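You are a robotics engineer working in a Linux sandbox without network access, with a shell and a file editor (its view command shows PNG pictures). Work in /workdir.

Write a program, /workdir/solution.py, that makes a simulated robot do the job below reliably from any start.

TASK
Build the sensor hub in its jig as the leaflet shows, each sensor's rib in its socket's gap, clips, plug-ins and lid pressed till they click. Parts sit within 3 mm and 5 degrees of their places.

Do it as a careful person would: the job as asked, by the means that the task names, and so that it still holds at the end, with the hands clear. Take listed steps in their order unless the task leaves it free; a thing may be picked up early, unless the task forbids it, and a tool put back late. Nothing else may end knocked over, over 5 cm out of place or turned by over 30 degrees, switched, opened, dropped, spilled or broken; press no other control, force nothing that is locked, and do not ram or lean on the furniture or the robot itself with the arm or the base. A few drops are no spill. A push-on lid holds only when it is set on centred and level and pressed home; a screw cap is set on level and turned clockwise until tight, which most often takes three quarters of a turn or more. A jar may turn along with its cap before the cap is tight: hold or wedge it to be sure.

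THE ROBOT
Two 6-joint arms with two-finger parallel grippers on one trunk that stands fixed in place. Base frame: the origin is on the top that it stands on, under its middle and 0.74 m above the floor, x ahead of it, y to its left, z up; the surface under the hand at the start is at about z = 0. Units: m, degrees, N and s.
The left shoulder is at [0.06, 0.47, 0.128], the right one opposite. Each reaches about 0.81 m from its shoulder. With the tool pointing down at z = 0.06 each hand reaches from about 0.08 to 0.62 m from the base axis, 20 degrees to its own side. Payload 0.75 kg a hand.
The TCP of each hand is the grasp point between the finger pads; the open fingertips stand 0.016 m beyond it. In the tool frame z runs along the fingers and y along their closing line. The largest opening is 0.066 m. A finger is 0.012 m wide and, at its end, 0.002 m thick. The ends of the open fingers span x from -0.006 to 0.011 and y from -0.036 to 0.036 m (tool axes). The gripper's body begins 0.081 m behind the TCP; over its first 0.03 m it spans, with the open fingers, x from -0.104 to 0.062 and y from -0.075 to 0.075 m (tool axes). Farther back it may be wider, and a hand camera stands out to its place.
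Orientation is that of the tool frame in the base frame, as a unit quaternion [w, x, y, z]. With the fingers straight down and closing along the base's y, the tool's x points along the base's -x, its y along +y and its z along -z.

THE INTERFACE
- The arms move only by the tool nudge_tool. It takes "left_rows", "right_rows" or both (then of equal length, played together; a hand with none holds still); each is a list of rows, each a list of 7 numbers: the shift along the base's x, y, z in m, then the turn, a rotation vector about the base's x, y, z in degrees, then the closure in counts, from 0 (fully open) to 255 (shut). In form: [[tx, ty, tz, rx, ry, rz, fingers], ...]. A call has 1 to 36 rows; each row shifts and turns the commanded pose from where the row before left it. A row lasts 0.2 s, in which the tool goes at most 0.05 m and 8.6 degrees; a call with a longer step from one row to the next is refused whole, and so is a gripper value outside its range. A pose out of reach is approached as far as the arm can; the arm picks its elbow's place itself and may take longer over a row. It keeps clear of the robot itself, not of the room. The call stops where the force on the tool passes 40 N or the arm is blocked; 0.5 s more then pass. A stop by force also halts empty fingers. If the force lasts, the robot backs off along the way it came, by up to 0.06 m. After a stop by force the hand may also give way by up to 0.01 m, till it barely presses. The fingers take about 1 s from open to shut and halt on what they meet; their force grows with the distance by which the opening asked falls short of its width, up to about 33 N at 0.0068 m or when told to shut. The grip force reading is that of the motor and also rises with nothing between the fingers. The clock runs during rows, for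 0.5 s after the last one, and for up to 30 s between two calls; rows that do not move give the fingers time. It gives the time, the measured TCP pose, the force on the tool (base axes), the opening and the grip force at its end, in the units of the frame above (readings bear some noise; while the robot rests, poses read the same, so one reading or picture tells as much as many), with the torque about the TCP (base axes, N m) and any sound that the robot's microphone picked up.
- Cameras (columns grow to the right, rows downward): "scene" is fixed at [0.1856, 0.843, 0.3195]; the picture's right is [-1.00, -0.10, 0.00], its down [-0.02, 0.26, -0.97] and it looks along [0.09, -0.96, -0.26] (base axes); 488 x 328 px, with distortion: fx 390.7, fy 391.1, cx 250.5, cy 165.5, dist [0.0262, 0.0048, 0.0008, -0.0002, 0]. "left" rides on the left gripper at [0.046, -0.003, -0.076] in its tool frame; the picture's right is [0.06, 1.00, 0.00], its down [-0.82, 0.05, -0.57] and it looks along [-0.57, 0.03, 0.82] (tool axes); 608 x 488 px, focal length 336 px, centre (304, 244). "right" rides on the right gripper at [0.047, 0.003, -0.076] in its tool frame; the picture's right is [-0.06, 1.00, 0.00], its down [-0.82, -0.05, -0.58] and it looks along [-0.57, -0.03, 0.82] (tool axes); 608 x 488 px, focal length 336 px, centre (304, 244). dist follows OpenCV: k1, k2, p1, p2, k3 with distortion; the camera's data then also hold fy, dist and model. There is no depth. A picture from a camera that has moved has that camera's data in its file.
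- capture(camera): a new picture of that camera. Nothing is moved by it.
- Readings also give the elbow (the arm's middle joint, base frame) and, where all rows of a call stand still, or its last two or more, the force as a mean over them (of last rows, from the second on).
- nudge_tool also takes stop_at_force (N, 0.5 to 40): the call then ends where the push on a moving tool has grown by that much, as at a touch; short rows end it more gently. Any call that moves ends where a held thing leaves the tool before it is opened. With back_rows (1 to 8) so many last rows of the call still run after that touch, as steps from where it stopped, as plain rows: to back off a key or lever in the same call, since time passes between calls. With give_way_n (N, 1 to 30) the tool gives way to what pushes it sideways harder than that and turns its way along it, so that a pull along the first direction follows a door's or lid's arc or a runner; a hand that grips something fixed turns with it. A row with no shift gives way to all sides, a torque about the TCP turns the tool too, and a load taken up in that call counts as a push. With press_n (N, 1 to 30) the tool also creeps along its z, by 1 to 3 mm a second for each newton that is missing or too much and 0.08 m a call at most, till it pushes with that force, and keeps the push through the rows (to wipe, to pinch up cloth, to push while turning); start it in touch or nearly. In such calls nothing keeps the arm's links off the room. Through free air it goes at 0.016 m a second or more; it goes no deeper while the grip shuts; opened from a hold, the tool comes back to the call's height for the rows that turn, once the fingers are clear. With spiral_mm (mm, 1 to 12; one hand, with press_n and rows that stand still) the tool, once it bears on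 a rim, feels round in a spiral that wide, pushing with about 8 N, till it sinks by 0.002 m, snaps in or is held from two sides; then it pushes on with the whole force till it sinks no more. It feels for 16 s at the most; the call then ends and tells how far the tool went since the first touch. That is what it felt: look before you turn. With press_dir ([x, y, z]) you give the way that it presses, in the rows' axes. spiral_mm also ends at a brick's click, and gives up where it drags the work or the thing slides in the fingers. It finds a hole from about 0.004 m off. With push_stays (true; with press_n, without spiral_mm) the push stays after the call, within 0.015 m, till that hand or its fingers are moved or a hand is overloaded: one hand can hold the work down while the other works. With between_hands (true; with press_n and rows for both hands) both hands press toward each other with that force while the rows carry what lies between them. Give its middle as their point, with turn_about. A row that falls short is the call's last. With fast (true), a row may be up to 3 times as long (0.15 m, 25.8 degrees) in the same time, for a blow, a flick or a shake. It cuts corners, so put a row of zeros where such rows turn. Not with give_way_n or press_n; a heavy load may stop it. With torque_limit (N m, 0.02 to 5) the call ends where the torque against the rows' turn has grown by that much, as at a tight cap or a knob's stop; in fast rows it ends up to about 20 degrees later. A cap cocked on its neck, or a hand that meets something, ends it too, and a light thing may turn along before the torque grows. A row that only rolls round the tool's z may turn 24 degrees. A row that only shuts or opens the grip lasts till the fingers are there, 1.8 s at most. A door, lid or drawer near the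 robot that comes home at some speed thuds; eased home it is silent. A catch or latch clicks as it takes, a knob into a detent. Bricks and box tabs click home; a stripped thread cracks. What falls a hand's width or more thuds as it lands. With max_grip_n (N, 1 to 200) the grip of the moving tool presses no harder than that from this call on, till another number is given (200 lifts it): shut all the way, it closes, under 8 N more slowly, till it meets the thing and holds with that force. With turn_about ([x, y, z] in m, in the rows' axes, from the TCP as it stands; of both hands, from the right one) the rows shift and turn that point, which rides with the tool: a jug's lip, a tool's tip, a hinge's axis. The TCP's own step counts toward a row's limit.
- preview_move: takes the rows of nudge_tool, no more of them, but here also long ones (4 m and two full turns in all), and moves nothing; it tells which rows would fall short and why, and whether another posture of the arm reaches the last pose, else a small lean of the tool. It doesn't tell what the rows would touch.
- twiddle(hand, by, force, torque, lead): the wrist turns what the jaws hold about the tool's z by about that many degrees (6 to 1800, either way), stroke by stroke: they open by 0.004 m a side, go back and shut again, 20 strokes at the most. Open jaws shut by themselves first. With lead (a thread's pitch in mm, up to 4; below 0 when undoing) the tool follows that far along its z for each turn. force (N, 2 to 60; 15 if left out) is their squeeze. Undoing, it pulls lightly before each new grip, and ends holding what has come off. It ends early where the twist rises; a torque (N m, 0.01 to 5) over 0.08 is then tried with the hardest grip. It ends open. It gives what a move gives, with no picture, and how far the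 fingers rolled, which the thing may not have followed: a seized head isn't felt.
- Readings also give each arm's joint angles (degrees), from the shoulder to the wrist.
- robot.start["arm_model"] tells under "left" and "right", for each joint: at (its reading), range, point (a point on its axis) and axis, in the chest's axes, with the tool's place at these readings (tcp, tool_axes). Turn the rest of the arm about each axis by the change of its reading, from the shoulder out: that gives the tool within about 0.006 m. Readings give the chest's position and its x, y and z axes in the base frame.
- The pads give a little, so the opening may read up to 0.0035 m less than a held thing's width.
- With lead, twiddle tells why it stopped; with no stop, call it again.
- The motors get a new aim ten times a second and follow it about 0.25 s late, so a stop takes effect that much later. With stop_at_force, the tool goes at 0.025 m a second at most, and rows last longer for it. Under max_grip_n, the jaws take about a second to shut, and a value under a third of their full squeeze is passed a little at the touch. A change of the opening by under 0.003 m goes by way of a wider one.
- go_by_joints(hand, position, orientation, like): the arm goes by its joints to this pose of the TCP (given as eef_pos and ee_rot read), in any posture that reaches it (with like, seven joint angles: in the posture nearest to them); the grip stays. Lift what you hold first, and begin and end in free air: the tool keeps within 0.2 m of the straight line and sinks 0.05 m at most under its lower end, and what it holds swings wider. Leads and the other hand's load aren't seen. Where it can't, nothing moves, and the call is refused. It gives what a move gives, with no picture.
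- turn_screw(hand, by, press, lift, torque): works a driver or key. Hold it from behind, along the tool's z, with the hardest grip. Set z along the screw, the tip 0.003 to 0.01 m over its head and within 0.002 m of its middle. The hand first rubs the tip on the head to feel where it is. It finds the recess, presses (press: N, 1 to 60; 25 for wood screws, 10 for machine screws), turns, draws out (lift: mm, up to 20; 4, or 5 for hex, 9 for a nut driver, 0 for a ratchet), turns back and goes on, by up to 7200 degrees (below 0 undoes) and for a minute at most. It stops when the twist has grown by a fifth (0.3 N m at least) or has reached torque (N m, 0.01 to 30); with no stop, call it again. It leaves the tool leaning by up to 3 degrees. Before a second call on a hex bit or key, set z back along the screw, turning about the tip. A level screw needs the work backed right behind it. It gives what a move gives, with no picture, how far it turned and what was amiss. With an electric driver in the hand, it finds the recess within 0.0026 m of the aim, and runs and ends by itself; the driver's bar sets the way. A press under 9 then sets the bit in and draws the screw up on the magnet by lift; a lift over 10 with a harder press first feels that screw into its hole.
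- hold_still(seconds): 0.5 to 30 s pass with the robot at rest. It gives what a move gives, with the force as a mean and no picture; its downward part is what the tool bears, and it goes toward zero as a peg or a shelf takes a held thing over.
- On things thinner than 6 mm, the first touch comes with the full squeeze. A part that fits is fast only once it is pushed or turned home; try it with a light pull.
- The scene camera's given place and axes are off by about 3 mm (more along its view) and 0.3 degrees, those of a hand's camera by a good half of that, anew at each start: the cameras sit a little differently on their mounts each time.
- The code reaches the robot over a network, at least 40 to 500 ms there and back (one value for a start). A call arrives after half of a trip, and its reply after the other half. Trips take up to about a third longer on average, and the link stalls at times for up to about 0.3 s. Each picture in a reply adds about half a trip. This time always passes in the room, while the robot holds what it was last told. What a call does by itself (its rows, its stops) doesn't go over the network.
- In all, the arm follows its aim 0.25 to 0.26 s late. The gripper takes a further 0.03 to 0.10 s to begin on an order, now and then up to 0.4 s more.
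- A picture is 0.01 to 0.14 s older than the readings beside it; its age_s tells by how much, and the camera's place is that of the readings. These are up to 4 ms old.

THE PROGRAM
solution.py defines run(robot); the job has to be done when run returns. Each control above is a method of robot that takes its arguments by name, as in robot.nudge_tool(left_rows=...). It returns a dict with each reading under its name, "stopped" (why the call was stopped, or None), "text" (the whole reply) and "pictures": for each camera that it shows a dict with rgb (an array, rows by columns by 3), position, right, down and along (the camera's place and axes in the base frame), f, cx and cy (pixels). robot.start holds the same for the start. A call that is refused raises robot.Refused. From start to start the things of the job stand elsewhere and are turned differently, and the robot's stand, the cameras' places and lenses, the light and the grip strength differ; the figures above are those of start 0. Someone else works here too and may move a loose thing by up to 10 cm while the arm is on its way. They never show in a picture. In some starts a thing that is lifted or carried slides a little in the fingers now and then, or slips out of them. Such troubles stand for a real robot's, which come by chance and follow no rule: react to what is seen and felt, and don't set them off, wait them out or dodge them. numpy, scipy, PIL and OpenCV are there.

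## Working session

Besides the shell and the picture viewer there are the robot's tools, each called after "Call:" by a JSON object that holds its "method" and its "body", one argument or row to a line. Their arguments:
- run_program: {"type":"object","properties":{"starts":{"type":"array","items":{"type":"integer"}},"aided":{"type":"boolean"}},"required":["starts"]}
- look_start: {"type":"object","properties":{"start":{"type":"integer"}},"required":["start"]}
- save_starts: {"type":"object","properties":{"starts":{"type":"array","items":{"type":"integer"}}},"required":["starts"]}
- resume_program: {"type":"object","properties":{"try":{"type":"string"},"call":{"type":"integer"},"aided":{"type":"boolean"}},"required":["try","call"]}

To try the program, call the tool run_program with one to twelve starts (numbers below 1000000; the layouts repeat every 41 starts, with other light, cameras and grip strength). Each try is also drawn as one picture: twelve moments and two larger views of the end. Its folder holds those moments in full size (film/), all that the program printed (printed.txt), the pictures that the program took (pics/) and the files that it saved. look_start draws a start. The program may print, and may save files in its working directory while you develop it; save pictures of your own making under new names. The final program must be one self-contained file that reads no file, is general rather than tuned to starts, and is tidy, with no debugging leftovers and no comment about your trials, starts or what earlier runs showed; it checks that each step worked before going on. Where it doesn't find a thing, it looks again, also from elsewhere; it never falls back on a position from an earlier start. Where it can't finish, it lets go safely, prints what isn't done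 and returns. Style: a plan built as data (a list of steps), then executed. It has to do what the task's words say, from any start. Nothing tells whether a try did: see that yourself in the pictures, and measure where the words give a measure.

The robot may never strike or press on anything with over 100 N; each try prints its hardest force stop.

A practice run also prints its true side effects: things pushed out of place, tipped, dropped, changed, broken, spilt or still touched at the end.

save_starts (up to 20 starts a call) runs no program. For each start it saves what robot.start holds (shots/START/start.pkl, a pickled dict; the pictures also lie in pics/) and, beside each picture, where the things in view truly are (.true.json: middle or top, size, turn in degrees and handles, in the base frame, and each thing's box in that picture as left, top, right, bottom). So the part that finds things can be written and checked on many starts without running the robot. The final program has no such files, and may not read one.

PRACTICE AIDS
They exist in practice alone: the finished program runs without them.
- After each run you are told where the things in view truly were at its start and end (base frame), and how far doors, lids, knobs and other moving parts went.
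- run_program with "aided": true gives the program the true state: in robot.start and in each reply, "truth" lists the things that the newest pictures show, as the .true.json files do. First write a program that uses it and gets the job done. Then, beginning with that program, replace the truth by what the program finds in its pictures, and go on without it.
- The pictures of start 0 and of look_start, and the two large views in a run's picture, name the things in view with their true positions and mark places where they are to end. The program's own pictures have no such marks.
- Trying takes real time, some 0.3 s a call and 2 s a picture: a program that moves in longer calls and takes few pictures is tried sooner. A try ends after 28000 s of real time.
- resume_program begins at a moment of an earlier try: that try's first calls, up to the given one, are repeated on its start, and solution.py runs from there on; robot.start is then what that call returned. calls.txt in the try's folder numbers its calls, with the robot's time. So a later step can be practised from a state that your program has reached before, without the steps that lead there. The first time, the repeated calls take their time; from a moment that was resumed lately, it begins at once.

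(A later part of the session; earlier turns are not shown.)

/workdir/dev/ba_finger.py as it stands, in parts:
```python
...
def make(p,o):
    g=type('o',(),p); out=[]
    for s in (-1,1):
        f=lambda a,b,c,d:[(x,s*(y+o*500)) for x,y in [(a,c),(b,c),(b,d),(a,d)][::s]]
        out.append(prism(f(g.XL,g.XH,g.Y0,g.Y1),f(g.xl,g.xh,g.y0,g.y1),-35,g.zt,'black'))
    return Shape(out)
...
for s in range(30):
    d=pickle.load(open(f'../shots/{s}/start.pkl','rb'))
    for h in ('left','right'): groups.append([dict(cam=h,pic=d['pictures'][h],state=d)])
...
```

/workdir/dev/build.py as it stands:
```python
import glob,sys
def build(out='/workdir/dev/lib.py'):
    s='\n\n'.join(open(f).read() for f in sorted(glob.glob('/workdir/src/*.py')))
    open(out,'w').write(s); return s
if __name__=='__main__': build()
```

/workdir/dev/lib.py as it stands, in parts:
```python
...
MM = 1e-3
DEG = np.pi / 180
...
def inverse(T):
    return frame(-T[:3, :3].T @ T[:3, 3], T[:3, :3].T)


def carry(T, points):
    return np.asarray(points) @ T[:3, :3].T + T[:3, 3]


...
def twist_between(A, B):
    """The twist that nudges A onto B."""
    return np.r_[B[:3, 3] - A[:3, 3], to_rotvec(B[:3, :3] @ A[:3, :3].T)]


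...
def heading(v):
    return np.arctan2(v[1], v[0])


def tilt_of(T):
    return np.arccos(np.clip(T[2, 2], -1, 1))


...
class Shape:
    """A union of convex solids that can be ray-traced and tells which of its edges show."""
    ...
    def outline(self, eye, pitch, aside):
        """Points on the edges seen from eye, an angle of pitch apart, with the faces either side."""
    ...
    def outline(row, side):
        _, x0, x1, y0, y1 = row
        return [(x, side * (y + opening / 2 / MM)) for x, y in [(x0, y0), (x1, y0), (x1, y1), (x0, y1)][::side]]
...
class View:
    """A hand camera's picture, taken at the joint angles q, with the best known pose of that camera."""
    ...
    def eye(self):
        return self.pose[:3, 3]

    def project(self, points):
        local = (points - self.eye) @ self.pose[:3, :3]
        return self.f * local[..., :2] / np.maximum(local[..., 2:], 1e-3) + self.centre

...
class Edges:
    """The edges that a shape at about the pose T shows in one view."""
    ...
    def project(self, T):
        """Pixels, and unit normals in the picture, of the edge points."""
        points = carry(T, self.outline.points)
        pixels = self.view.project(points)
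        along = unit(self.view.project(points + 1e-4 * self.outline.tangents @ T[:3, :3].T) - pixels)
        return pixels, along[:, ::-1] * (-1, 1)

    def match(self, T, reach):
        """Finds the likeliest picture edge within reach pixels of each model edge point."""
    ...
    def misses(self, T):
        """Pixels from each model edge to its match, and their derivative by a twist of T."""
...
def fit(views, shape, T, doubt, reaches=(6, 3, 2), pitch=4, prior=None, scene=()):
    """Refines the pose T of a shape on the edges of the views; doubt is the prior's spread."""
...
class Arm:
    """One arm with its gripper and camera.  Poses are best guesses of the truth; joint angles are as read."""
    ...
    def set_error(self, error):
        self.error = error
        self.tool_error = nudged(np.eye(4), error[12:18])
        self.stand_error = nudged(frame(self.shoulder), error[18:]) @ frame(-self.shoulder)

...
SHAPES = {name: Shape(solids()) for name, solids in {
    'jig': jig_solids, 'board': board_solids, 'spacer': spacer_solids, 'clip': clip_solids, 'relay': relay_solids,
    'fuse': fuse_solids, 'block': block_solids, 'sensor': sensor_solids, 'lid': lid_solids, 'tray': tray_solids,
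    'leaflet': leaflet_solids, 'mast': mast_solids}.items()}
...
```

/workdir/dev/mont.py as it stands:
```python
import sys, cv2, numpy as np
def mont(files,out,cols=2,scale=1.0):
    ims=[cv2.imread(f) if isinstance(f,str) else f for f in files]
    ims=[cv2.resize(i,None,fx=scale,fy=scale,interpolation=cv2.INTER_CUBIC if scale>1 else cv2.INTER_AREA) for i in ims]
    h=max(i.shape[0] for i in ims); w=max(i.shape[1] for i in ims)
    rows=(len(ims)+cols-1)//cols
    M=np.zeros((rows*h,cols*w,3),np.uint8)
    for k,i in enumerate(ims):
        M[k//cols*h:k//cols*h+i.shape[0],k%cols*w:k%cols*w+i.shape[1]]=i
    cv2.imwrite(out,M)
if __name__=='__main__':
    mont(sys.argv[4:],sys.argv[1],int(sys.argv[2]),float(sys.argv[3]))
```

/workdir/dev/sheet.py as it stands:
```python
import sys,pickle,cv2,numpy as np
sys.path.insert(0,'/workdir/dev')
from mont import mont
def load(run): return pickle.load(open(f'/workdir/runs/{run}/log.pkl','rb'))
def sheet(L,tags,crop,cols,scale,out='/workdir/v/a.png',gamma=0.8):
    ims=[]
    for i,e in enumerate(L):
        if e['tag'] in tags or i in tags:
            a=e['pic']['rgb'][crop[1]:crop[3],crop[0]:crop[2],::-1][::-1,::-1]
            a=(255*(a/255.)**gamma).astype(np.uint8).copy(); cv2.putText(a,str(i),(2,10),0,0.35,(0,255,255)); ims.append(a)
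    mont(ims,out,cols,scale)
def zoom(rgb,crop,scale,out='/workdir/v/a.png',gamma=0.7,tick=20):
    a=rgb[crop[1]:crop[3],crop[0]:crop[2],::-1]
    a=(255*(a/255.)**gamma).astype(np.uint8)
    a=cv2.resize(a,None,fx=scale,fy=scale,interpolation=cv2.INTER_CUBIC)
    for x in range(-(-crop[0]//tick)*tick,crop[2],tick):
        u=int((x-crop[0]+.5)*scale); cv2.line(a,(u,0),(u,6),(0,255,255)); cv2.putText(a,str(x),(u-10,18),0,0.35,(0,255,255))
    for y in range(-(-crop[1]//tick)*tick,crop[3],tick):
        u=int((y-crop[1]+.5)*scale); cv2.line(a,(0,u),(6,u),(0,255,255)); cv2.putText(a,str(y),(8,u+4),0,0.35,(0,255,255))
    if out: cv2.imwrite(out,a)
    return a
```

Call:
{"method": "run_program", "body": {
  "starts": [5,9,19,27,29,35,38,41]
}}

```text
start 5: the program ran to its end; ended at 214 s after 100 calls; force stops 0; side effects: none; picture: runs/008_start5/film.png
truly, at the start (base frame, m): hub board middle [0.053, -0.319, 0.012], turned -108.0 degrees; white spacer middle [0.25, -0.434, 0.007], turned 22.0 degrees; white spacer middle [0.099, -0.098, 0.007], turned 102.0 degrees; white spacer middle [0.208, -0.359, 0.011], turned 137.0 degrees; white spacer middle [0.042, -0.126, 0.007], turned -125.0 degrees; yellow board clip middle [0.207, -0.161, 0.011], turned 48.0 degrees; yellow board clip middle [0.075, -0.218, 0.007], turned -168.0 degrees; yellow board clip middle [0.237, -0.387, 0.007], turned 123.0 degrees; yellow board clip middle [0.255, -0.222, 0.011], turned -125.0 degrees; flex sensor middle [0.228, 0.356, 0.022], turned 35.0 degrees; flex sensor middle [0.082, 0.101, 0.018], turned -92.0 degrees; flex sensor middle [0.313, 0.437, 0.018], turned -177.0 degrees; blue relay middle [0.223, 0.176, 0.016], turned -91.0 degrees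; blue relay middle [0.329, 0.033, 0.012], turned 78.0 degrees; green terminal block middle [0.355, 0.092, 0.01], turned 127.0 degrees; hub lid middle [0.017, 0.218, 0.033], turned 93.0 degrees
truly, at the end (base frame, m): hub board middle [0.053, -0.319, 0.012], turned -108.0 degrees; white spacer middle [0.25, -0.434, 0.007], turned 22.0 degrees; white spacer middle [0.099, -0.098, 0.007], turned 102.0 degrees; white spacer middle [0.208, -0.359, 0.011], turned 137.0 degrees; white spacer middle [0.042, -0.126, 0.007], turned -125.0 degrees; yellow board clip middle [0.207, -0.161, 0.011], turned 48.0 degrees; yellow board clip middle [0.075, -0.218, 0.007], turned -168.0 degrees; yellow board clip middle [0.237, -0.387, 0.007], turned 123.0 degrees; yellow board clip middle [0.255, -0.222, 0.011], turned -125.0 degrees; flex sensor middle [0.228, 0.356, 0.022], turned 35.0 degrees; flex sensor middle [0.082, 0.101, 0.018], turned -92.0 degrees; flex sensor middle [0.313, 0.437, 0.018], turned -177.0 degrees; blue relay middle [0.223, 0.176, 0.016], turned -91.0 degrees; blue relay middle [0.329, 0.033, 0.012], turned 78.0 degrees; green terminal block middle [0.355, 0.092, 0.01], turned 127.0 degrees; hub lid middle [0.017, 0.218, 0.033], turned 93.0 degrees

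start 9: the program ran to its end; ended at 197 s after 100 calls; force stops 0; side effects: none; picture: runs/008_start9/film.png
truly, at the start (base frame, m): hub board middle [0.411, 0.046, 0.012], turned -110.0 degrees; white spacer middle [0.3, 0.296, 0.011], turned -6.0 degrees; white spacer middle [0.078, 0.255, 0.007], turned -137.0 degrees; yellow board clip middle [0.362, 0.228, 0.007], turned -122.0 degrees; flex sensor middle [0.234, -0.246, 0.022], turned 5.0 degrees; flex sensor middle [0.019, -0.259, 0.018], turned -80.0 degrees; flex sensor middle [0.053, -0.181, 0.018], turned -79.0 degrees; blue relay middle [0.228, -0.213, 0.016], turned -10.0 degrees; blue relay middle [0.432, -0.113, 0.012], turned -105.0 degrees; red fuse middle [0.397, -0.204, 0.002], turned -151.0 degrees; hub lid middle [0.396, -0.377, 0.033], turned -90.0 degrees; spacer tray middle [0.24, 0.215, 0.005], turned -90.0 degrees; hub base middle [0.245, -0.05, 0.023], turned -90.0 degrees; plug-in tray middle [0.24, -0.315, 0.005], turned -90.0 degrees; hub leaflet middle [0.595, -0.084, 0.133], turned -91.0 degrees
truly, at the end (base frame, m): hub board middle [0.411, 0.046, 0.012], turned -110.0 degrees; white spacer middle [0.078, 0.255, 0.007], turned -137.0 degrees; yellow board clip middle [0.462, 0.258, 0.007], turned 124.0 degrees; yellow board clip middle [0.426, 0.268, 0.007], turned 60.0 degrees; yellow board clip middle [0.362, 0.228, 0.007], turned -122.0 degrees; flex sensor middle [0.219, -0.492, 0.018], turned 138.0 degrees; flex sensor middle [0.234, -0.246, 0.022], turned 5.0 degrees; flex sensor middle [0.019, -0.259, 0.018], turned -80.0 degrees; flex sensor middle [0.053, -0.181, 0.018], turned -79.0 degrees; blue relay middle [0.228, -0.213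, 0.016], turned -10.0 degrees; blue relay middle [0.432, -0.113, 0.012], turned -105.0 degrees; green terminal block middle [0.254, -0.397, 0.014], turned -102.0 degrees; red fuse middle [0.397, -0.204, 0.002], turned -151.0 degrees; hub lid middle [0.396, -0.377, 0.033], turned -90.0 degrees; plug-in tray middle [0.24, -0.315, 0.005], turned -90.0 degrees; spacer tray middle [0.24, 0.215, 0.005], turned -90.0 degrees

start 19: the program ran to its end; ended at 194 s after 100 calls; force stops 0; side effects: none; picture: runs/008_start19/film.png
truly, at the start (base frame, m): hub board middle [0.602, 0.267, 0.012], turned 162.0 degrees; white spacer middle [0.331, 0.309, 0.011], turned 57.0 degrees; yellow board clip middle [0.448, 0.153, 0.007], turned 123.0 degrees; flex sensor middle [0.302, -0.348, 0.022], turned 62.0 degrees; flex sensor middle [0.457, 0.048, 0.018], turned -111.0 degrees; flex sensor middle [0.139, -0.282, 0.018], turned -130.0 degrees; flex sensor middle [0.221, -0.427, 0.018], turned -7.0 degrees; blue relay middle [0.469, -0.014, 0.012], turned 121.0 degrees; blue relay middle [0.425, -0.148, 0.012], turned 26.0 degrees; green terminal block middle [0.051, -0.114, 0.01], turned -9.0 degrees; red fuse middle [0.147, -0.132, 0.002], turned 30.0 degrees; hub lid middle [0.443, -0.277, 0.033], turned -84.0 degrees; hub base middle [0.295, 0.0, 0.023], turned -90.0 degrees; spacer tray middle [0.287, 0.251, 0.005], turned -91.0 degrees; plug-in tray middle [0.29, -0.265, 0.005], turned -90.0 degrees; hub leaflet middle [0.647, -0.047, 0.133], turned -94.0 degrees
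truly, at the end (base frame, m): hub board middle [0.602, 0.267, 0.012], turned 162.0 degrees; white spacer middle [0.131, 0.119, 0.007], turned 45.0 degrees; white spacer middle [0.299, 0.153, 0.011], turned -169.0 degrees; yellow board clip middle [0.479, 0.118, 0.007], turned -22.0 degrees; yellow board clip middle [0.448, 0.153, 0.007], turned 123.0 degrees; flex sensor middle [0.302, -0.348, 0.022], turned 62.0 degrees; flex sensor middle [0.457, 0.048, 0.018], turned -111.0 degrees; flex sensor middle [0.221, -0.427, 0.018], turned -7.0 degrees; blue relay middle [0.469, -0.014, 0.012], turned 121.0 degrees; blue relay middle [0.425, -0.148, 0.012], turned 26.0 degrees; green terminal block middle [0.051, -0.114, 0.01], turned -9.0 degrees; red fuse middle [0.147, -0.132, 0.002], turned 30.0 degrees; hub lid middle [0.443, -0.277, 0.033], turned -84.0 degrees; plug-in tray middle [0.29, -0.265, 0.005], turned -90.0 degrees; spacer tray middle [0.287, 0.251, 0.005], turned -91.0 degrees

start 27: the program ran to its end; ended at 205 s after 97 calls; force stops 0; side effects: none; picture: runs/008_start27/film.png
truly, at the start (base frame, m): hub board middle [0.462, 0.057, 0.012], turned 44.0 degrees; white spacer middle [0.188, 0.29, 0.006], turned -77.0 degrees; white spacer middle [0.241, 0.379, 0.011], turned 180.0 degrees; white spacer middle [0.326, 0.322, 0.011], turned 31.0 degrees; yellow board clip middle [0.066, 0.056, 0.007], turned -121.0 degrees; yellow board clip middle [0.344, 0.448, 0.007], turned 8.0 degrees; yellow board clip middle [0.481, 0.188, 0.007], turned 70.0 degrees; yellow board clip middle [0.43, 0.252, 0.007], turned 115.0 degrees; flex sensor middle [0.144, -0.017, 0.018], turned 105.0 degrees; flex sensor middle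 [0.299, -0.346, 0.022], turned -72.0 degrees; flex sensor middle [0.098, -0.078, 0.018], turned -137.0 degrees; flex sensor middle [0.422, -0.371, 0.018], turned -19.0 degrees; blue relay middle [0.472, -0.317, 0.012], turned -95.0 degrees; blue relay middle [0.182, -0.109, 0.012], turned 131.0 degrees; green terminal block middle [0.207, -0.441, 0.01], turned -169.0 degrees; red fuse middle [0.41, -0.316, 0.002], turned -153.0 degrees
truly, at the end (base frame, m): hub board middle [0.462, 0.057, 0.012], turned 44.0 degrees; white spacer middle [0.188, 0.29, 0.006], turned -77.0 degrees; white spacer middle [0.241, 0.379, 0.011], turned 180.0 degrees; white spacer middle [0.326, 0.322, 0.011], turned 31.0 degrees; white spacer middle [0.182, -0.01, 0.007], turned 178.0 degrees; yellow board clip middle [0.066, 0.056, 0.007], turned -121.0 degrees; yellow board clip middle [0.344, 0.448, 0.007], turned 8.0 degrees; yellow board clip middle [0.481, 0.188, 0.007], turned 70.0 degrees; yellow board clip middle [0.43, 0.252, 0.007], turned 115.0 degrees; flex sensor middle [0.144, -0.017, 0.018], turned 105.0 degrees; flex sensor middle [0.299, -0.346, 0.022], turned -72.0 degrees; flex sensor middle [0.422, -0.371, 0.018], turned -19.0 degrees; blue relay middle [0.472, -0.317, 0.012], turned -95.0 degrees; blue relay middle [0.182, -0.109, 0.012], turned 131.0 degrees; green terminal block middle [0.207, -0.441, 0.01], turned -169.0 degrees; hub lid middle [0.455, -0.145, 0.033], turned -76.0 degrees

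start 29: the program ran to its end; ended at 217 s after 100 calls; force stops 0; side effects: none; picture: runs/008_start29/film.png
truly, at the start (base frame, m): hub board middle [0.46, 0.134, 0.012], turned 69.0 degrees; white spacer middle [0.232, 0.203, 0.011], turned -21.0 degrees; white spacer middle [0.175, 0.123, 0.007], turned -135.0 degrees; white spacer middle [0.572, 0.303, 0.007], turned -92.0 degrees; white spacer middle [0.309, 0.372, 0.011], turned -156.0 degrees; yellow board clip middle [0.406, 0.376, 0.007], turned 157.0 degrees; yellow board clip middle [0.303, 0.265, 0.011], turned -165.0 degrees; yellow board clip middle [0.484, 0.247, 0.007], turned 96.0 degrees; yellow board clip middle [0.175, 0.225, 0.007], turned -157.0 degrees; flex sensor middle [0.156, -0.074, 0.018], turned 168.0 degrees; flex sensor middle [0.257, -0.18, 0.022], turned -111.0 degrees; flex sensor middle [0.185, -0.159, 0.018], turned -5.0 degrees; flex sensor middle [0.293, -0.348, 0.022], turned -177.0 degrees; blue relay middle [0.188, -0.24, 0.008], turned -59.0 degrees; blue relay middle [0.373, -0.215, 0.012], turned 157.0 degrees; green terminal block middle [0.462, -0.014, 0.01], turned -14.0 degrees
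truly, at the end (base frame, m): hub board middle [0.46, 0.134, 0.012], turned 69.0 degrees; white spacer middle [0.232, 0.203, 0.011], turned -21.0 degrees; white spacer middle [0.175, 0.123, 0.007], turned -135.0 degrees; white spacer middle [0.572, 0.303, 0.007], turned -92.0 degrees; yellow board clip middle [0.406, 0.376, 0.007], turned 157.0 degrees; yellow board clip middle [0.303, 0.265, 0.011], turned -165.0 degrees; yellow board clip middle [0.484, 0.247, 0.007], turned 96.0 degrees; yellow board clip middle [0.175, 0.225, 0.007], turned -157.0 degrees; flex sensor middle [0.156, -0.074, 0.018], turned 168.0 degrees; flex sensor middle [0.257, -0.18, 0.022], turned -111.0 degrees; flex sensor middle [0.185, -0.159, 0.018], turned -5.0 degrees; flex sensor middle [0.293, -0.348, 0.022], turned -177.0 degrees; blue relay middle [0.188, -0.24, 0.008], turned -59.0 degrees; blue relay middle [0.373, -0.215, 0.012], turned 157.0 degrees; green terminal block middle [0.462, -0.014, 0.01], turned -14.0 degrees; red fuse middle [0.555, -0.287, 0.002], turned -122.0 degrees

start 35: the program ran to its end; ended at 199 s after 100 calls; force stops 0; side effects: none; picture: runs/008_start35/film.png
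truly, at the start (base frame, m): hub board middle [0.411, 0.073, 0.012], turned 90.0 degrees; white spacer middle [0.234, 0.223, 0.011], turned 104.0 degrees; white spacer middle [0.008, 0.209, 0.007], turned -26.0 degrees; white spacer middle [0.456, -0.053, 0.007], turned -3.0 degrees; yellow board clip middle [0.468, 0.179, 0.007], turned 77.0 degrees; yellow board clip middle [0.152, 0.125, 0.007], turned 80.0 degrees; yellow board clip middle [0.125, 0.352, 0.007], turned -97.0 degrees; yellow board clip middle [0.42, -0.047, 0.007], turned 76.0 degrees; flex sensor middle [0.114, -0.029, 0.018], turned 152.0 degrees; flex sensor middle [0.277, -0.317, 0.022], turned 38.0 degrees; flex sensor middle [0.145, -0.229, 0.006], turned -103.0 degrees; blue relay middle [0.315, -0.346, 0.012], turned -97.0 degrees; blue relay middle [0.395, -0.099, 0.012], turned 71.0 degrees; green terminal block middle [0.32, -0.486, 0.01], turned 59.0 degrees; red fuse middle [0.38, -0.171, 0.002], turned -173.0 degrees; hub lid middle [0.405, -0.275, 0.033], turned -90.0 degrees
truly, at the end (base frame, m): hub board middle [0.411, 0.073, 0.012], turned 90.0 degrees; white spacer middle [0.234, 0.223, 0.011], turned 104.0 degrees; white spacer middle [0.008, 0.209, 0.007], turned -26.0 degrees; white spacer middle [0.456, -0.053, 0.007], turned -3.0 degrees; white spacer middle [0.265, 0.357, 0.007], turned -90.0 degrees; yellow board clip middle [0.468, 0.179, 0.007], turned 77.0 degrees; yellow board clip middle [0.152, 0.125, 0.007], turned 80.0 degrees; yellow board clip middle [0.125, 0.352, 0.007], turned -97.0 degrees; yellow board clip middle [0.42, -0.047, 0.007], turned 76.0 degrees; flex sensor middle [0.114, -0.029, 0.018], turned 152.0 degrees; flex sensor middle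 [0.277, -0.317, 0.022], turned 38.0 degrees; flex sensor middle [0.145, -0.229, 0.006], turned -103.0 degrees; flex sensor middle [0.479, -0.387, 0.018], turned 122.0 degrees; blue relay middle [0.315, -0.346, 0.012], turned -97.0 degrees; blue relay middle [0.395, -0.099, 0.012], turned 71.0 degrees; green terminal block middle [0.32, -0.486, 0.01], turned 59.0 degrees

start 38: the program ran to its end; ended at 193 s after 98 calls; force stops 0; side effects: none; picture: runs/008_start38/film.png
truly, at the start (base frame, m): hub board middle [0.459, 0.347, 0.012], turned 94.0 degrees; white spacer middle [0.37, 0.358, 0.007], turned -115.0 degrees; white spacer middle [0.14, -0.037, 0.007], turned -163.0 degrees; white spacer middle [0.533, 0.252, 0.007], turned -118.0 degrees; yellow board clip middle [0.432, 0.061, 0.007], turned 46.0 degrees; yellow board clip middle [0.403, 0.125, 0.007], turned -100.0 degrees; yellow board clip middle [0.425, -0.062, 0.007], turned 46.0 degrees; yellow board clip middle [0.412, 0.244, 0.007], turned 27.0 degrees; flex sensor middle [0.138, -0.266, 0.018], turned 18.0 degrees; flex sensor middle [0.467, -0.004, 0.018], turned 14.0 degrees; flex sensor middle [0.091, 0.013, 0.018], turned -159.0 degrees; flex sensor middle [0.429, -0.358, 0.018], turned -80.0 degrees; blue relay middle [0.129, -0.223, 0.012], turned 123.0 degrees; blue relay middle [0.243, -0.297, 0.016], turned 128.0 degrees; green terminal block middle [0.405, -0.417, 0.01], turned -176.0 degrees; red fuse middle [0.359, -0.312, 0.013], turned -13.0 degrees
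truly, at the end (base frame, m): hub board middle [0.459, 0.347, 0.012], turned 94.0 degrees; white spacer middle [0.14, -0.037, 0.007], turned -163.0 degrees; white spacer middle [0.533, 0.252, 0.007], turned -118.0 degrees; yellow board clip middle [0.432, 0.061, 0.007], turned 46.0 degrees; yellow board clip middle [0.403, 0.125, 0.007], turned -100.0 degrees; yellow board clip middle [0.425, -0.062, 0.007], turned 46.0 degrees; yellow board clip middle [0.412, 0.244, 0.007], turned 27.0 degrees; flex sensor middle [0.467, -0.004, 0.018], turned 14.0 degrees; flex sensor middle [0.091, 0.013, 0.018], turned -159.0 degrees; flex sensor middle [0.429, -0.358, 0.018], turned -80.0 degrees; blue relay middle [0.243, -0.297, 0.016], turned 128.0 degrees; green terminal block middle [0.405, -0.417, 0.01], turned -176.0 degrees; red fuse middle [0.359, -0.312, 0.013], turned -13.0 degrees; hub lid middle [0.455, -0.225, 0.033], turned -90.0 degrees; plug-in tray middle [0.29, -0.265, 0.005], turned -90.0 degrees; spacer tray middle [0.29, 0.265, 0.005], turned -90.0 degrees

start 41: the program ran to its end; ended at 193 s after 100 calls; force stops 0; side effects: none; picture: runs/008_start41/film.png
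truly, at the start (base frame, m): hub board middle [0.473, 0.21, 0.012], turned -97.0 degrees; white spacer middle [0.316, 0.236, 0.011], turned 159.0 degrees; white spacer middle [0.275, 0.366, 0.011], turned -108.0 degrees; white spacer middle [0.458, 0.099, 0.007], turned 122.0 degrees; white spacer middle [0.416, 0.028, 0.007], turned 149.0 degrees; yellow board clip middle [0.436, 0.322, 0.007], turned 25.0 degrees; yellow board clip middle [0.196, 0.263, 0.011], turned 38.0 degrees; yellow board clip middle [0.393, 0.143, 0.007], turned -175.0 degrees; yellow board clip middle [0.118, -0.005, 0.007], turned -161.0 degrees; flex sensor middle [0.646, -0.157, 0.018], turned -137.0 degrees; flex sensor middle [0.218, -0.385, 0.018], turned 150.0 degrees; flex sensor middle [0.538, -0.251, 0.018], turned 43.0 degrees; flex sensor middle [0.363, -0.148, 0.018], turned 97.0 degrees; blue relay middle [0.415, -0.048, 0.012], turned -120.0 degrees; blue relay middle [0.484, -0.021, 0.012], turned 95.0 degrees; green terminal block middle [0.27, -0.429, 0.01], turned 126.0 degrees
truly, at the end (base frame, m): hub board middle [0.473, 0.21, 0.012], turned -97.0 degrees; white spacer middle [0.316, 0.236, 0.011], turned 159.0 degrees; white spacer middle [0.275, 0.366, 0.011], turned -108.0 degrees; white spacer middle [0.458, 0.099, 0.007], turned 122.0 degrees; white spacer middle [0.416, 0.028, 0.007], turned 149.0 degrees; yellow board clip middle [0.436, 0.322, 0.007], turned 25.0 degrees; yellow board clip middle [0.196, 0.263, 0.011], turned 38.0 degrees; yellow board clip middle [0.393, 0.143, 0.007], turned -175.0 degrees; yellow board clip middle [0.118, -0.005, 0.007], turned -161.0 degrees; flex sensor middle [0.646, -0.157, 0.018], turned -137.0 degrees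; flex sensor middle [0.218, -0.385, 0.018], turned 150.0 degrees; flex sensor middle [0.538, -0.251, 0.018], turned 43.0 degrees; flex sensor middle [0.363, -0.148, 0.018], turned 97.0 degrees; blue relay middle [0.415, -0.048, 0.012], turned -120.0 degrees; blue relay middle [0.484, -0.021, 0.012], turned 95.0 degrees; green terminal block middle [0.27, -0.429, 0.01], turned 126.0 degrees
```

```bash
cd /workdir; ls runs/008_start9; du -sh runs/008_start9; df -h /workdir | tail -1; grep -v view runs/008_start9/log.txt | sed -n '1,8p;30,66p' | cut -c1-130; grep -h fingers runs/008*/log.txt | cut -c1-14 | tr '\n' ' '; grep -h "view .* \[" runs/008*/log.txt | head; tail -2 runs/008_start9/log.txt
```

```text
calls.txt
film
film.png
log.txt
pics
printed.txt
solution.py
start.pkl
views.pkl
47M	runs/008_start9
/dev/vda        252G  2.5G   79G   3% /
    c1 t3.6 r2 l 15 [307.9 469.4 225.7] F [4.9 0.9 0.9] o 66 0 
swing True [ 2.05  0.68 -5.72] [-0.62  0.3   0.78  0.89 -1.28 -0.6 ]
    c2 t6.6 r3 r 12 [ 308.1 -471.8  223.8] F [4.3 1.  1.8] o 66 0 
swing True [ 1.71  1.43 -3.77] [ 0.78  0.57  0.22 -0.52 -0.49  1.  ]
    c3 t7.8 r5 l 3 [310.6 470.4 216.9] F [-0.2 -0.3  1.3] o 66 0 
swing True [-0.62 -0.6   3.07] [-0.12 -0.37 -0.28 -0.02  0.34 -0.1 ]
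    c5 t10.2 r7 l 8 [459.1 434.4 217.6] F [-6.9  1.4 -3.2] o 66 0.1 
swing True [-0.68  0.54  2.38] [ 0.07 -0.25 -0.11 -0.01  0.21  0.4 ]
    c28 t64.4 r51 l 16 [ 27.7 274.  220.4] F [ 0.5 -1.5  0.7] o 66 0 
swing True [-2.59 -1.29 -0.45] [-0.33 -0.04  0.04 -0.33 -0.52  0.3 ]
    c30 t67.0 r55 l 9 [166.9 338.7 220.7] F [ 2.1 -2.7  1.8] o 66 0.1 
swing True [ 2.22  0.88 -0.68] [ 0.79  0.26 -0.02 -0.01 -0.08  0.9 ]
fingers 0.991 [-1.06 -0.6  -2.75  0.11 -0.24  0.03]
    c32 t70.5 r58 l 13 [246.1  50.9 111.6] F [-2.3  4.8 -0.7] o 66 0 
swing True [ 1.02 -1.64  8.39] [-0.   -0.85 -0.29  0.1   0.   -0.8 ]
    c33 t71.7 r59 l 3 [246.9  49.2  99.7] F [ 0.8 -1.4  2.3] o 66 0.1 
   miss [0.19 0.25 0.3 ] [-0.41 -0.32 -0.24]
    c34 t72.7 r60 l 2 [247.4  50.3  99.9] F [ 2.3 -6.2 -1.6] o 66 0.2 
   miss [-0.47 -0.71  0.1 ] [ 0.07  0.22 -0.04]
    c35 t73.8 r61 l 2 [247.1  50.1  99.7] F [-2.4  3.3  0.2] o 66 0.1 
   miss [-0.18 -0.52  0.3 ] [0.03 0.27 0.39]
    c36 t74.8 r62 l 2 [247.9  49.  100. ] F [-1.8  4.1 -1.8] o 66 0.1 
   miss [-0.77  0.63 -0.  ] [ 0.19 -0.44 -0.94]
    c38 t79.0 r65 l 17 [295.5  27.4 118.7] F [-2.6  7.  -0.4] o 66 0 
swing True [-0.28  0.71  1.38] [-0.59 -1.7   2.59  1.4  -2.63 -1.3 ]
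    c39 t80.2 r66 l 3 [292.6  28.2  98.6] F [ 4.  -7.9 -0.6] o 66 0 
   miss [2.1  0.06 1.41] [-0.23 -0.22  0.06]
    c40 t81.2 r67 l 2 [296.2  27.3 100. ] F [ 1.  -1.8 -2.5] o 66 0 
   miss [-1.66  1.08 -0.01] [0.2  0.34 0.02]
    c41 t82.2 r68 l 2 [294.4  29.6  99.5] F [ 3.7 -6.8 -0.9] o 66 0 
   miss [ 0.35 -1.3   0.52] [-0.11 -0.41  0.07]
    c42 t83.2 r69 l 2 [294.1  27.6 100.7] F [ 1.2 -1.8 -2.1] o 66 0 
   miss [ 0.5   0.74 -0.71] [ 0.12  0.16 -0.36]
    c44 t91.2 r74 l 37 [215.2  -7.3 132.7] F [ 1.6 -2.6  1.4] o 66 0 
    c45 t92.0 r75 l 37 [215.1  -7.3 132.6] F [ 0.8 -2.6  0.9] o 66 0 
swing True [ -0.37   1.13 -12.62] [-0.25 -1.6   5.09  0.58 -5.32 -0.1 ]
    c46 t93.7 r75 l 5 [213.   -3.2  89.8] F [ 1.8 -6.5  0.6] o 66 0 
   miss [ 1.54 -2.85 10.2 ] [-1.13 -0.44  0.02]
    c47 t94.9 r76 l 3 [216.7  -5.8  98.6] F [ 0.5 -1.3 -2.4] o 66 0 
   miss [-2.31  0.03  1.41] [-0.18  0.05 -0.19]
    c48 t95.9 r77 l 2 [212.8  -6.1  99.3] F [ 2.5 -8.3  0.4] o 66 0 
   miss [1.59 0.32 0.71] [-0.14  0.08  0.26]
    c49 t96.9 r77 l 2 [214.8  -5.3  99.7] F [ 1.9 -8.1  0.5] o 66 0.1 
   miss [-0.35 -0.39  0.29] [ 0.11 -0.16 -0.17]
    c51 t101.9 r81 l 21 [308.6 467.1 231. ] F [4.  1.  0.4] o 66 0.1 
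fingers 0.997  fingers 0.998  fingers 0.996  fingers 0.995  fingers 0.995  fingers 0.996  fingers 0.997  fingers 0.998  fingers 0.995  fingers 0.998  fingers 0.999  fingers 0.996  fingers 0.995  fingers 0.998  fingers 0.991  fingers 0.998      c4 view 0 [-0.2  0.3 -0.4]
    c6 view 1 [0.4 0.2 0.1]
    c8 view 2 [ 1.  -1.4 -0.2]
    c10 view 3 [ 0.6 -0.1 -0.2]
    c12 view 4 [ 0.1 -2.2 -0.2]
    c14 view 5 [ 0.4 -0.6 -0.1]
    c16 view 6 [ 1.  -0.7 -0.4]
    c18 view 7 [-0.5  0.2 -0.3]
    c20 view 8 [ 0.6 -1.9 -0.2]
    c22 view 9 [ 1.1 -0.6 -0.2]
    c100 t197.3 r159 r 21 [ 308.9 -467.2  228.3] F [3.3 0.7 1.5] o 66 0.1 
swing True [ 1.34 -3.41 -8.44] [ 0.41 -0.55  1.95 -1.39 -2.65  0.4 ]
```

```bash
cd /workdir/dev; cat > tools.py <<'EOF'
import os; os.environ['OPENBLAS_NUM_THREADS']='1'
import sys,pickle,json,time,glob,copy; sys.path.insert(0,'/workdir/dev')
import build; build.build('/workdir/dev/offlib.py')
from offlib import *
import offlib as lib, devlog
from mont import mont
from sheet import zoom
def stream(f):
    out=[]
    if not os.path.exists(f): return out
    with open(f,'rb') as h:
        while True:
            try: out.append(pickle.load(h))
            except (EOFError,pickle.UnpicklingError): return out
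def folder(run): return run if '/' in run else sorted(glob.glob(f'/workdir/runs/*{run}'))[-1]
def loadrun(run,frozen=True,ids=None):
    """arms, views; frozen: each view keeps the calibration of its time"""
    d=folder(run); R=type('R',(),dict(start=pickle.load(open(d+'/start.pkl','rb'))))
    arms={s:Arm(R,s) for s in ('left','right')}; views={}
    for e in stream(d+'/views.pkl'):
        if ids is not None and e['id'] not in ids: continue
        a=arms[e['side']]
        if frozen: a=copy.copy(a); a.set_error(e['error']); a.mount=e['mount']
        v=View(e['picture'],a,e['q'],e['opening']); v.id=e['id']; views[v.id]=v
    return arms,views
def overlay(view,items,scale=2,crop=None,gamma=.7,text='',mask=False,size=None,pad=.65,dots=5):
    items=[(SHAPES[s] if isinstance(s,str) else s,T) for s,T in items]
    if crop=='auto':
        px=view.project(carry(items[0][1],items[0][0].corners)); c=(px.min(0)+px.max(0))/2; r=min(330,max(20,(px.max(0)-px.min(0)).max()*pad))
        if r==330: c=np.array([304,244])
        crop=(c[0]-r,c[1]-r,c[0]+r,c[1]+r)
    if crop is None: crop=(0,0,608,488)
    if size: scale=size/(crop[2]-crop[0])
    A=np.array([[scale,0,-crop[0]*scale],[0,scale,-crop[1]*scale]],float)
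    a=(255*(view.rgb[...,::-1]/255.)**gamma).astype(np.uint8)
    if mask: a[view.clear==0,2]=120
    a=cv2.warpAffine(a,A,(int(round((crop[2]-crop[0])*scale)),int(round((crop[3]-crop[1])*scale))),flags=cv2.INTER_CUBIC)
    for (shape,T),col in zip(items,itertools.cycle([(0,0,255),(0,255,255),(255,0,255),(255,255,0)])):
        o=shape.outline(carry(inverse(T),view.eye),dots/scale/view.f,1.3/view.f)
        for u in view.project(carry(T,o.points))@A[:,:2].T+A[:,2]:
            if abs(u).max()<5000: cv2.circle(a,(int(u[0]*16),int(u[1]*16)),10,col,-1,cv2.LINE_AA,4)
    cv2.putText(a,text,(3,12),0,0.42,(0,0,0),3); cv2.putText(a,text,(3,12),0,0.42,(0,255,255)); return a
def tw(t): return np.r_[t[:3]/MM,t[3:]/DEG]
def show(T): return np.r_[T[:3,3]/MM,heading(T[:3,0])/DEG,tilt_of(T)/DEG].round(1)
def bundle(make,P,free,views,poses,doubt,rounds=3,reach=2.5,pitch=3,sig=1.0,**k):
    P=dict(P); P0=dict(P); priors=list(poses); poses=list(poses)
    for it in range(rounds):
        sh=Shape(make(P)); d=[]
        for n in free:
            Q=dict(P); Q[n]+=0.01; d.append((Shape(make(Q)).ends-sh.ends)/0.01)
        nf=len(free); H=np.eye(nf)/sig**2; g=np.array([P0[n]-P[n] for n in free])/sig**2; sc=[]
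        for i,v in enumerate(views):
            f=fit([v],sh,poses[i],doubt,(reach,),pitch,prior=priors[i],**k); poses[i]=T=f.pose; sc.append(f.score)
            e=Edges(v,sh,T,pitch,**k)
            if len(e)<6: continue
            e.match(T,reach); m,J=e.misses(T); w=e.weight/(1+(m/(.5*reach))**2)**2
            o=e.outline; Jp=np.array([(((D[o.edge,0]*(1-o.along[:,None])+D[o.edge,1]*o.along[:,None])@T[:3,:3].T)*J[:,:3]).sum(1) for D in d]).T
            S=np.diag(doubt**-2.); A=np.linalg.inv((J.T*w)@J+S); B=(Jp.T*w)@J
            H+=(Jp.T*w)@Jp-B@A@B.T; g+=Jp.T@(w*m)-B@A@(J.T@(w*m)+S@twist_between(T,priors[i]))
        for n,x in zip(free,np.linalg.solve(H,g)): P[n]+=x
    sd=np.sqrt(np.diag(np.linalg.inv(H)))
    print('scores',np.array(sc)); print(', '.join(f'{n}={P[n]:.2f}'+(f'(±{s:.1f})' if s>.15 else '') for n,s in zip(free,sd)))
    return P,poses
EOF
cat > t.py <<'EOF'
from tools import *
a,V=loadrun('008_start41')
mont([overlay(V[i],[],.5,text=str(i)) for i in list(range(14))+list(range(17,31))],'../v/a.png',6)
EOF
python3 t.py
```

```text
(no output)
```

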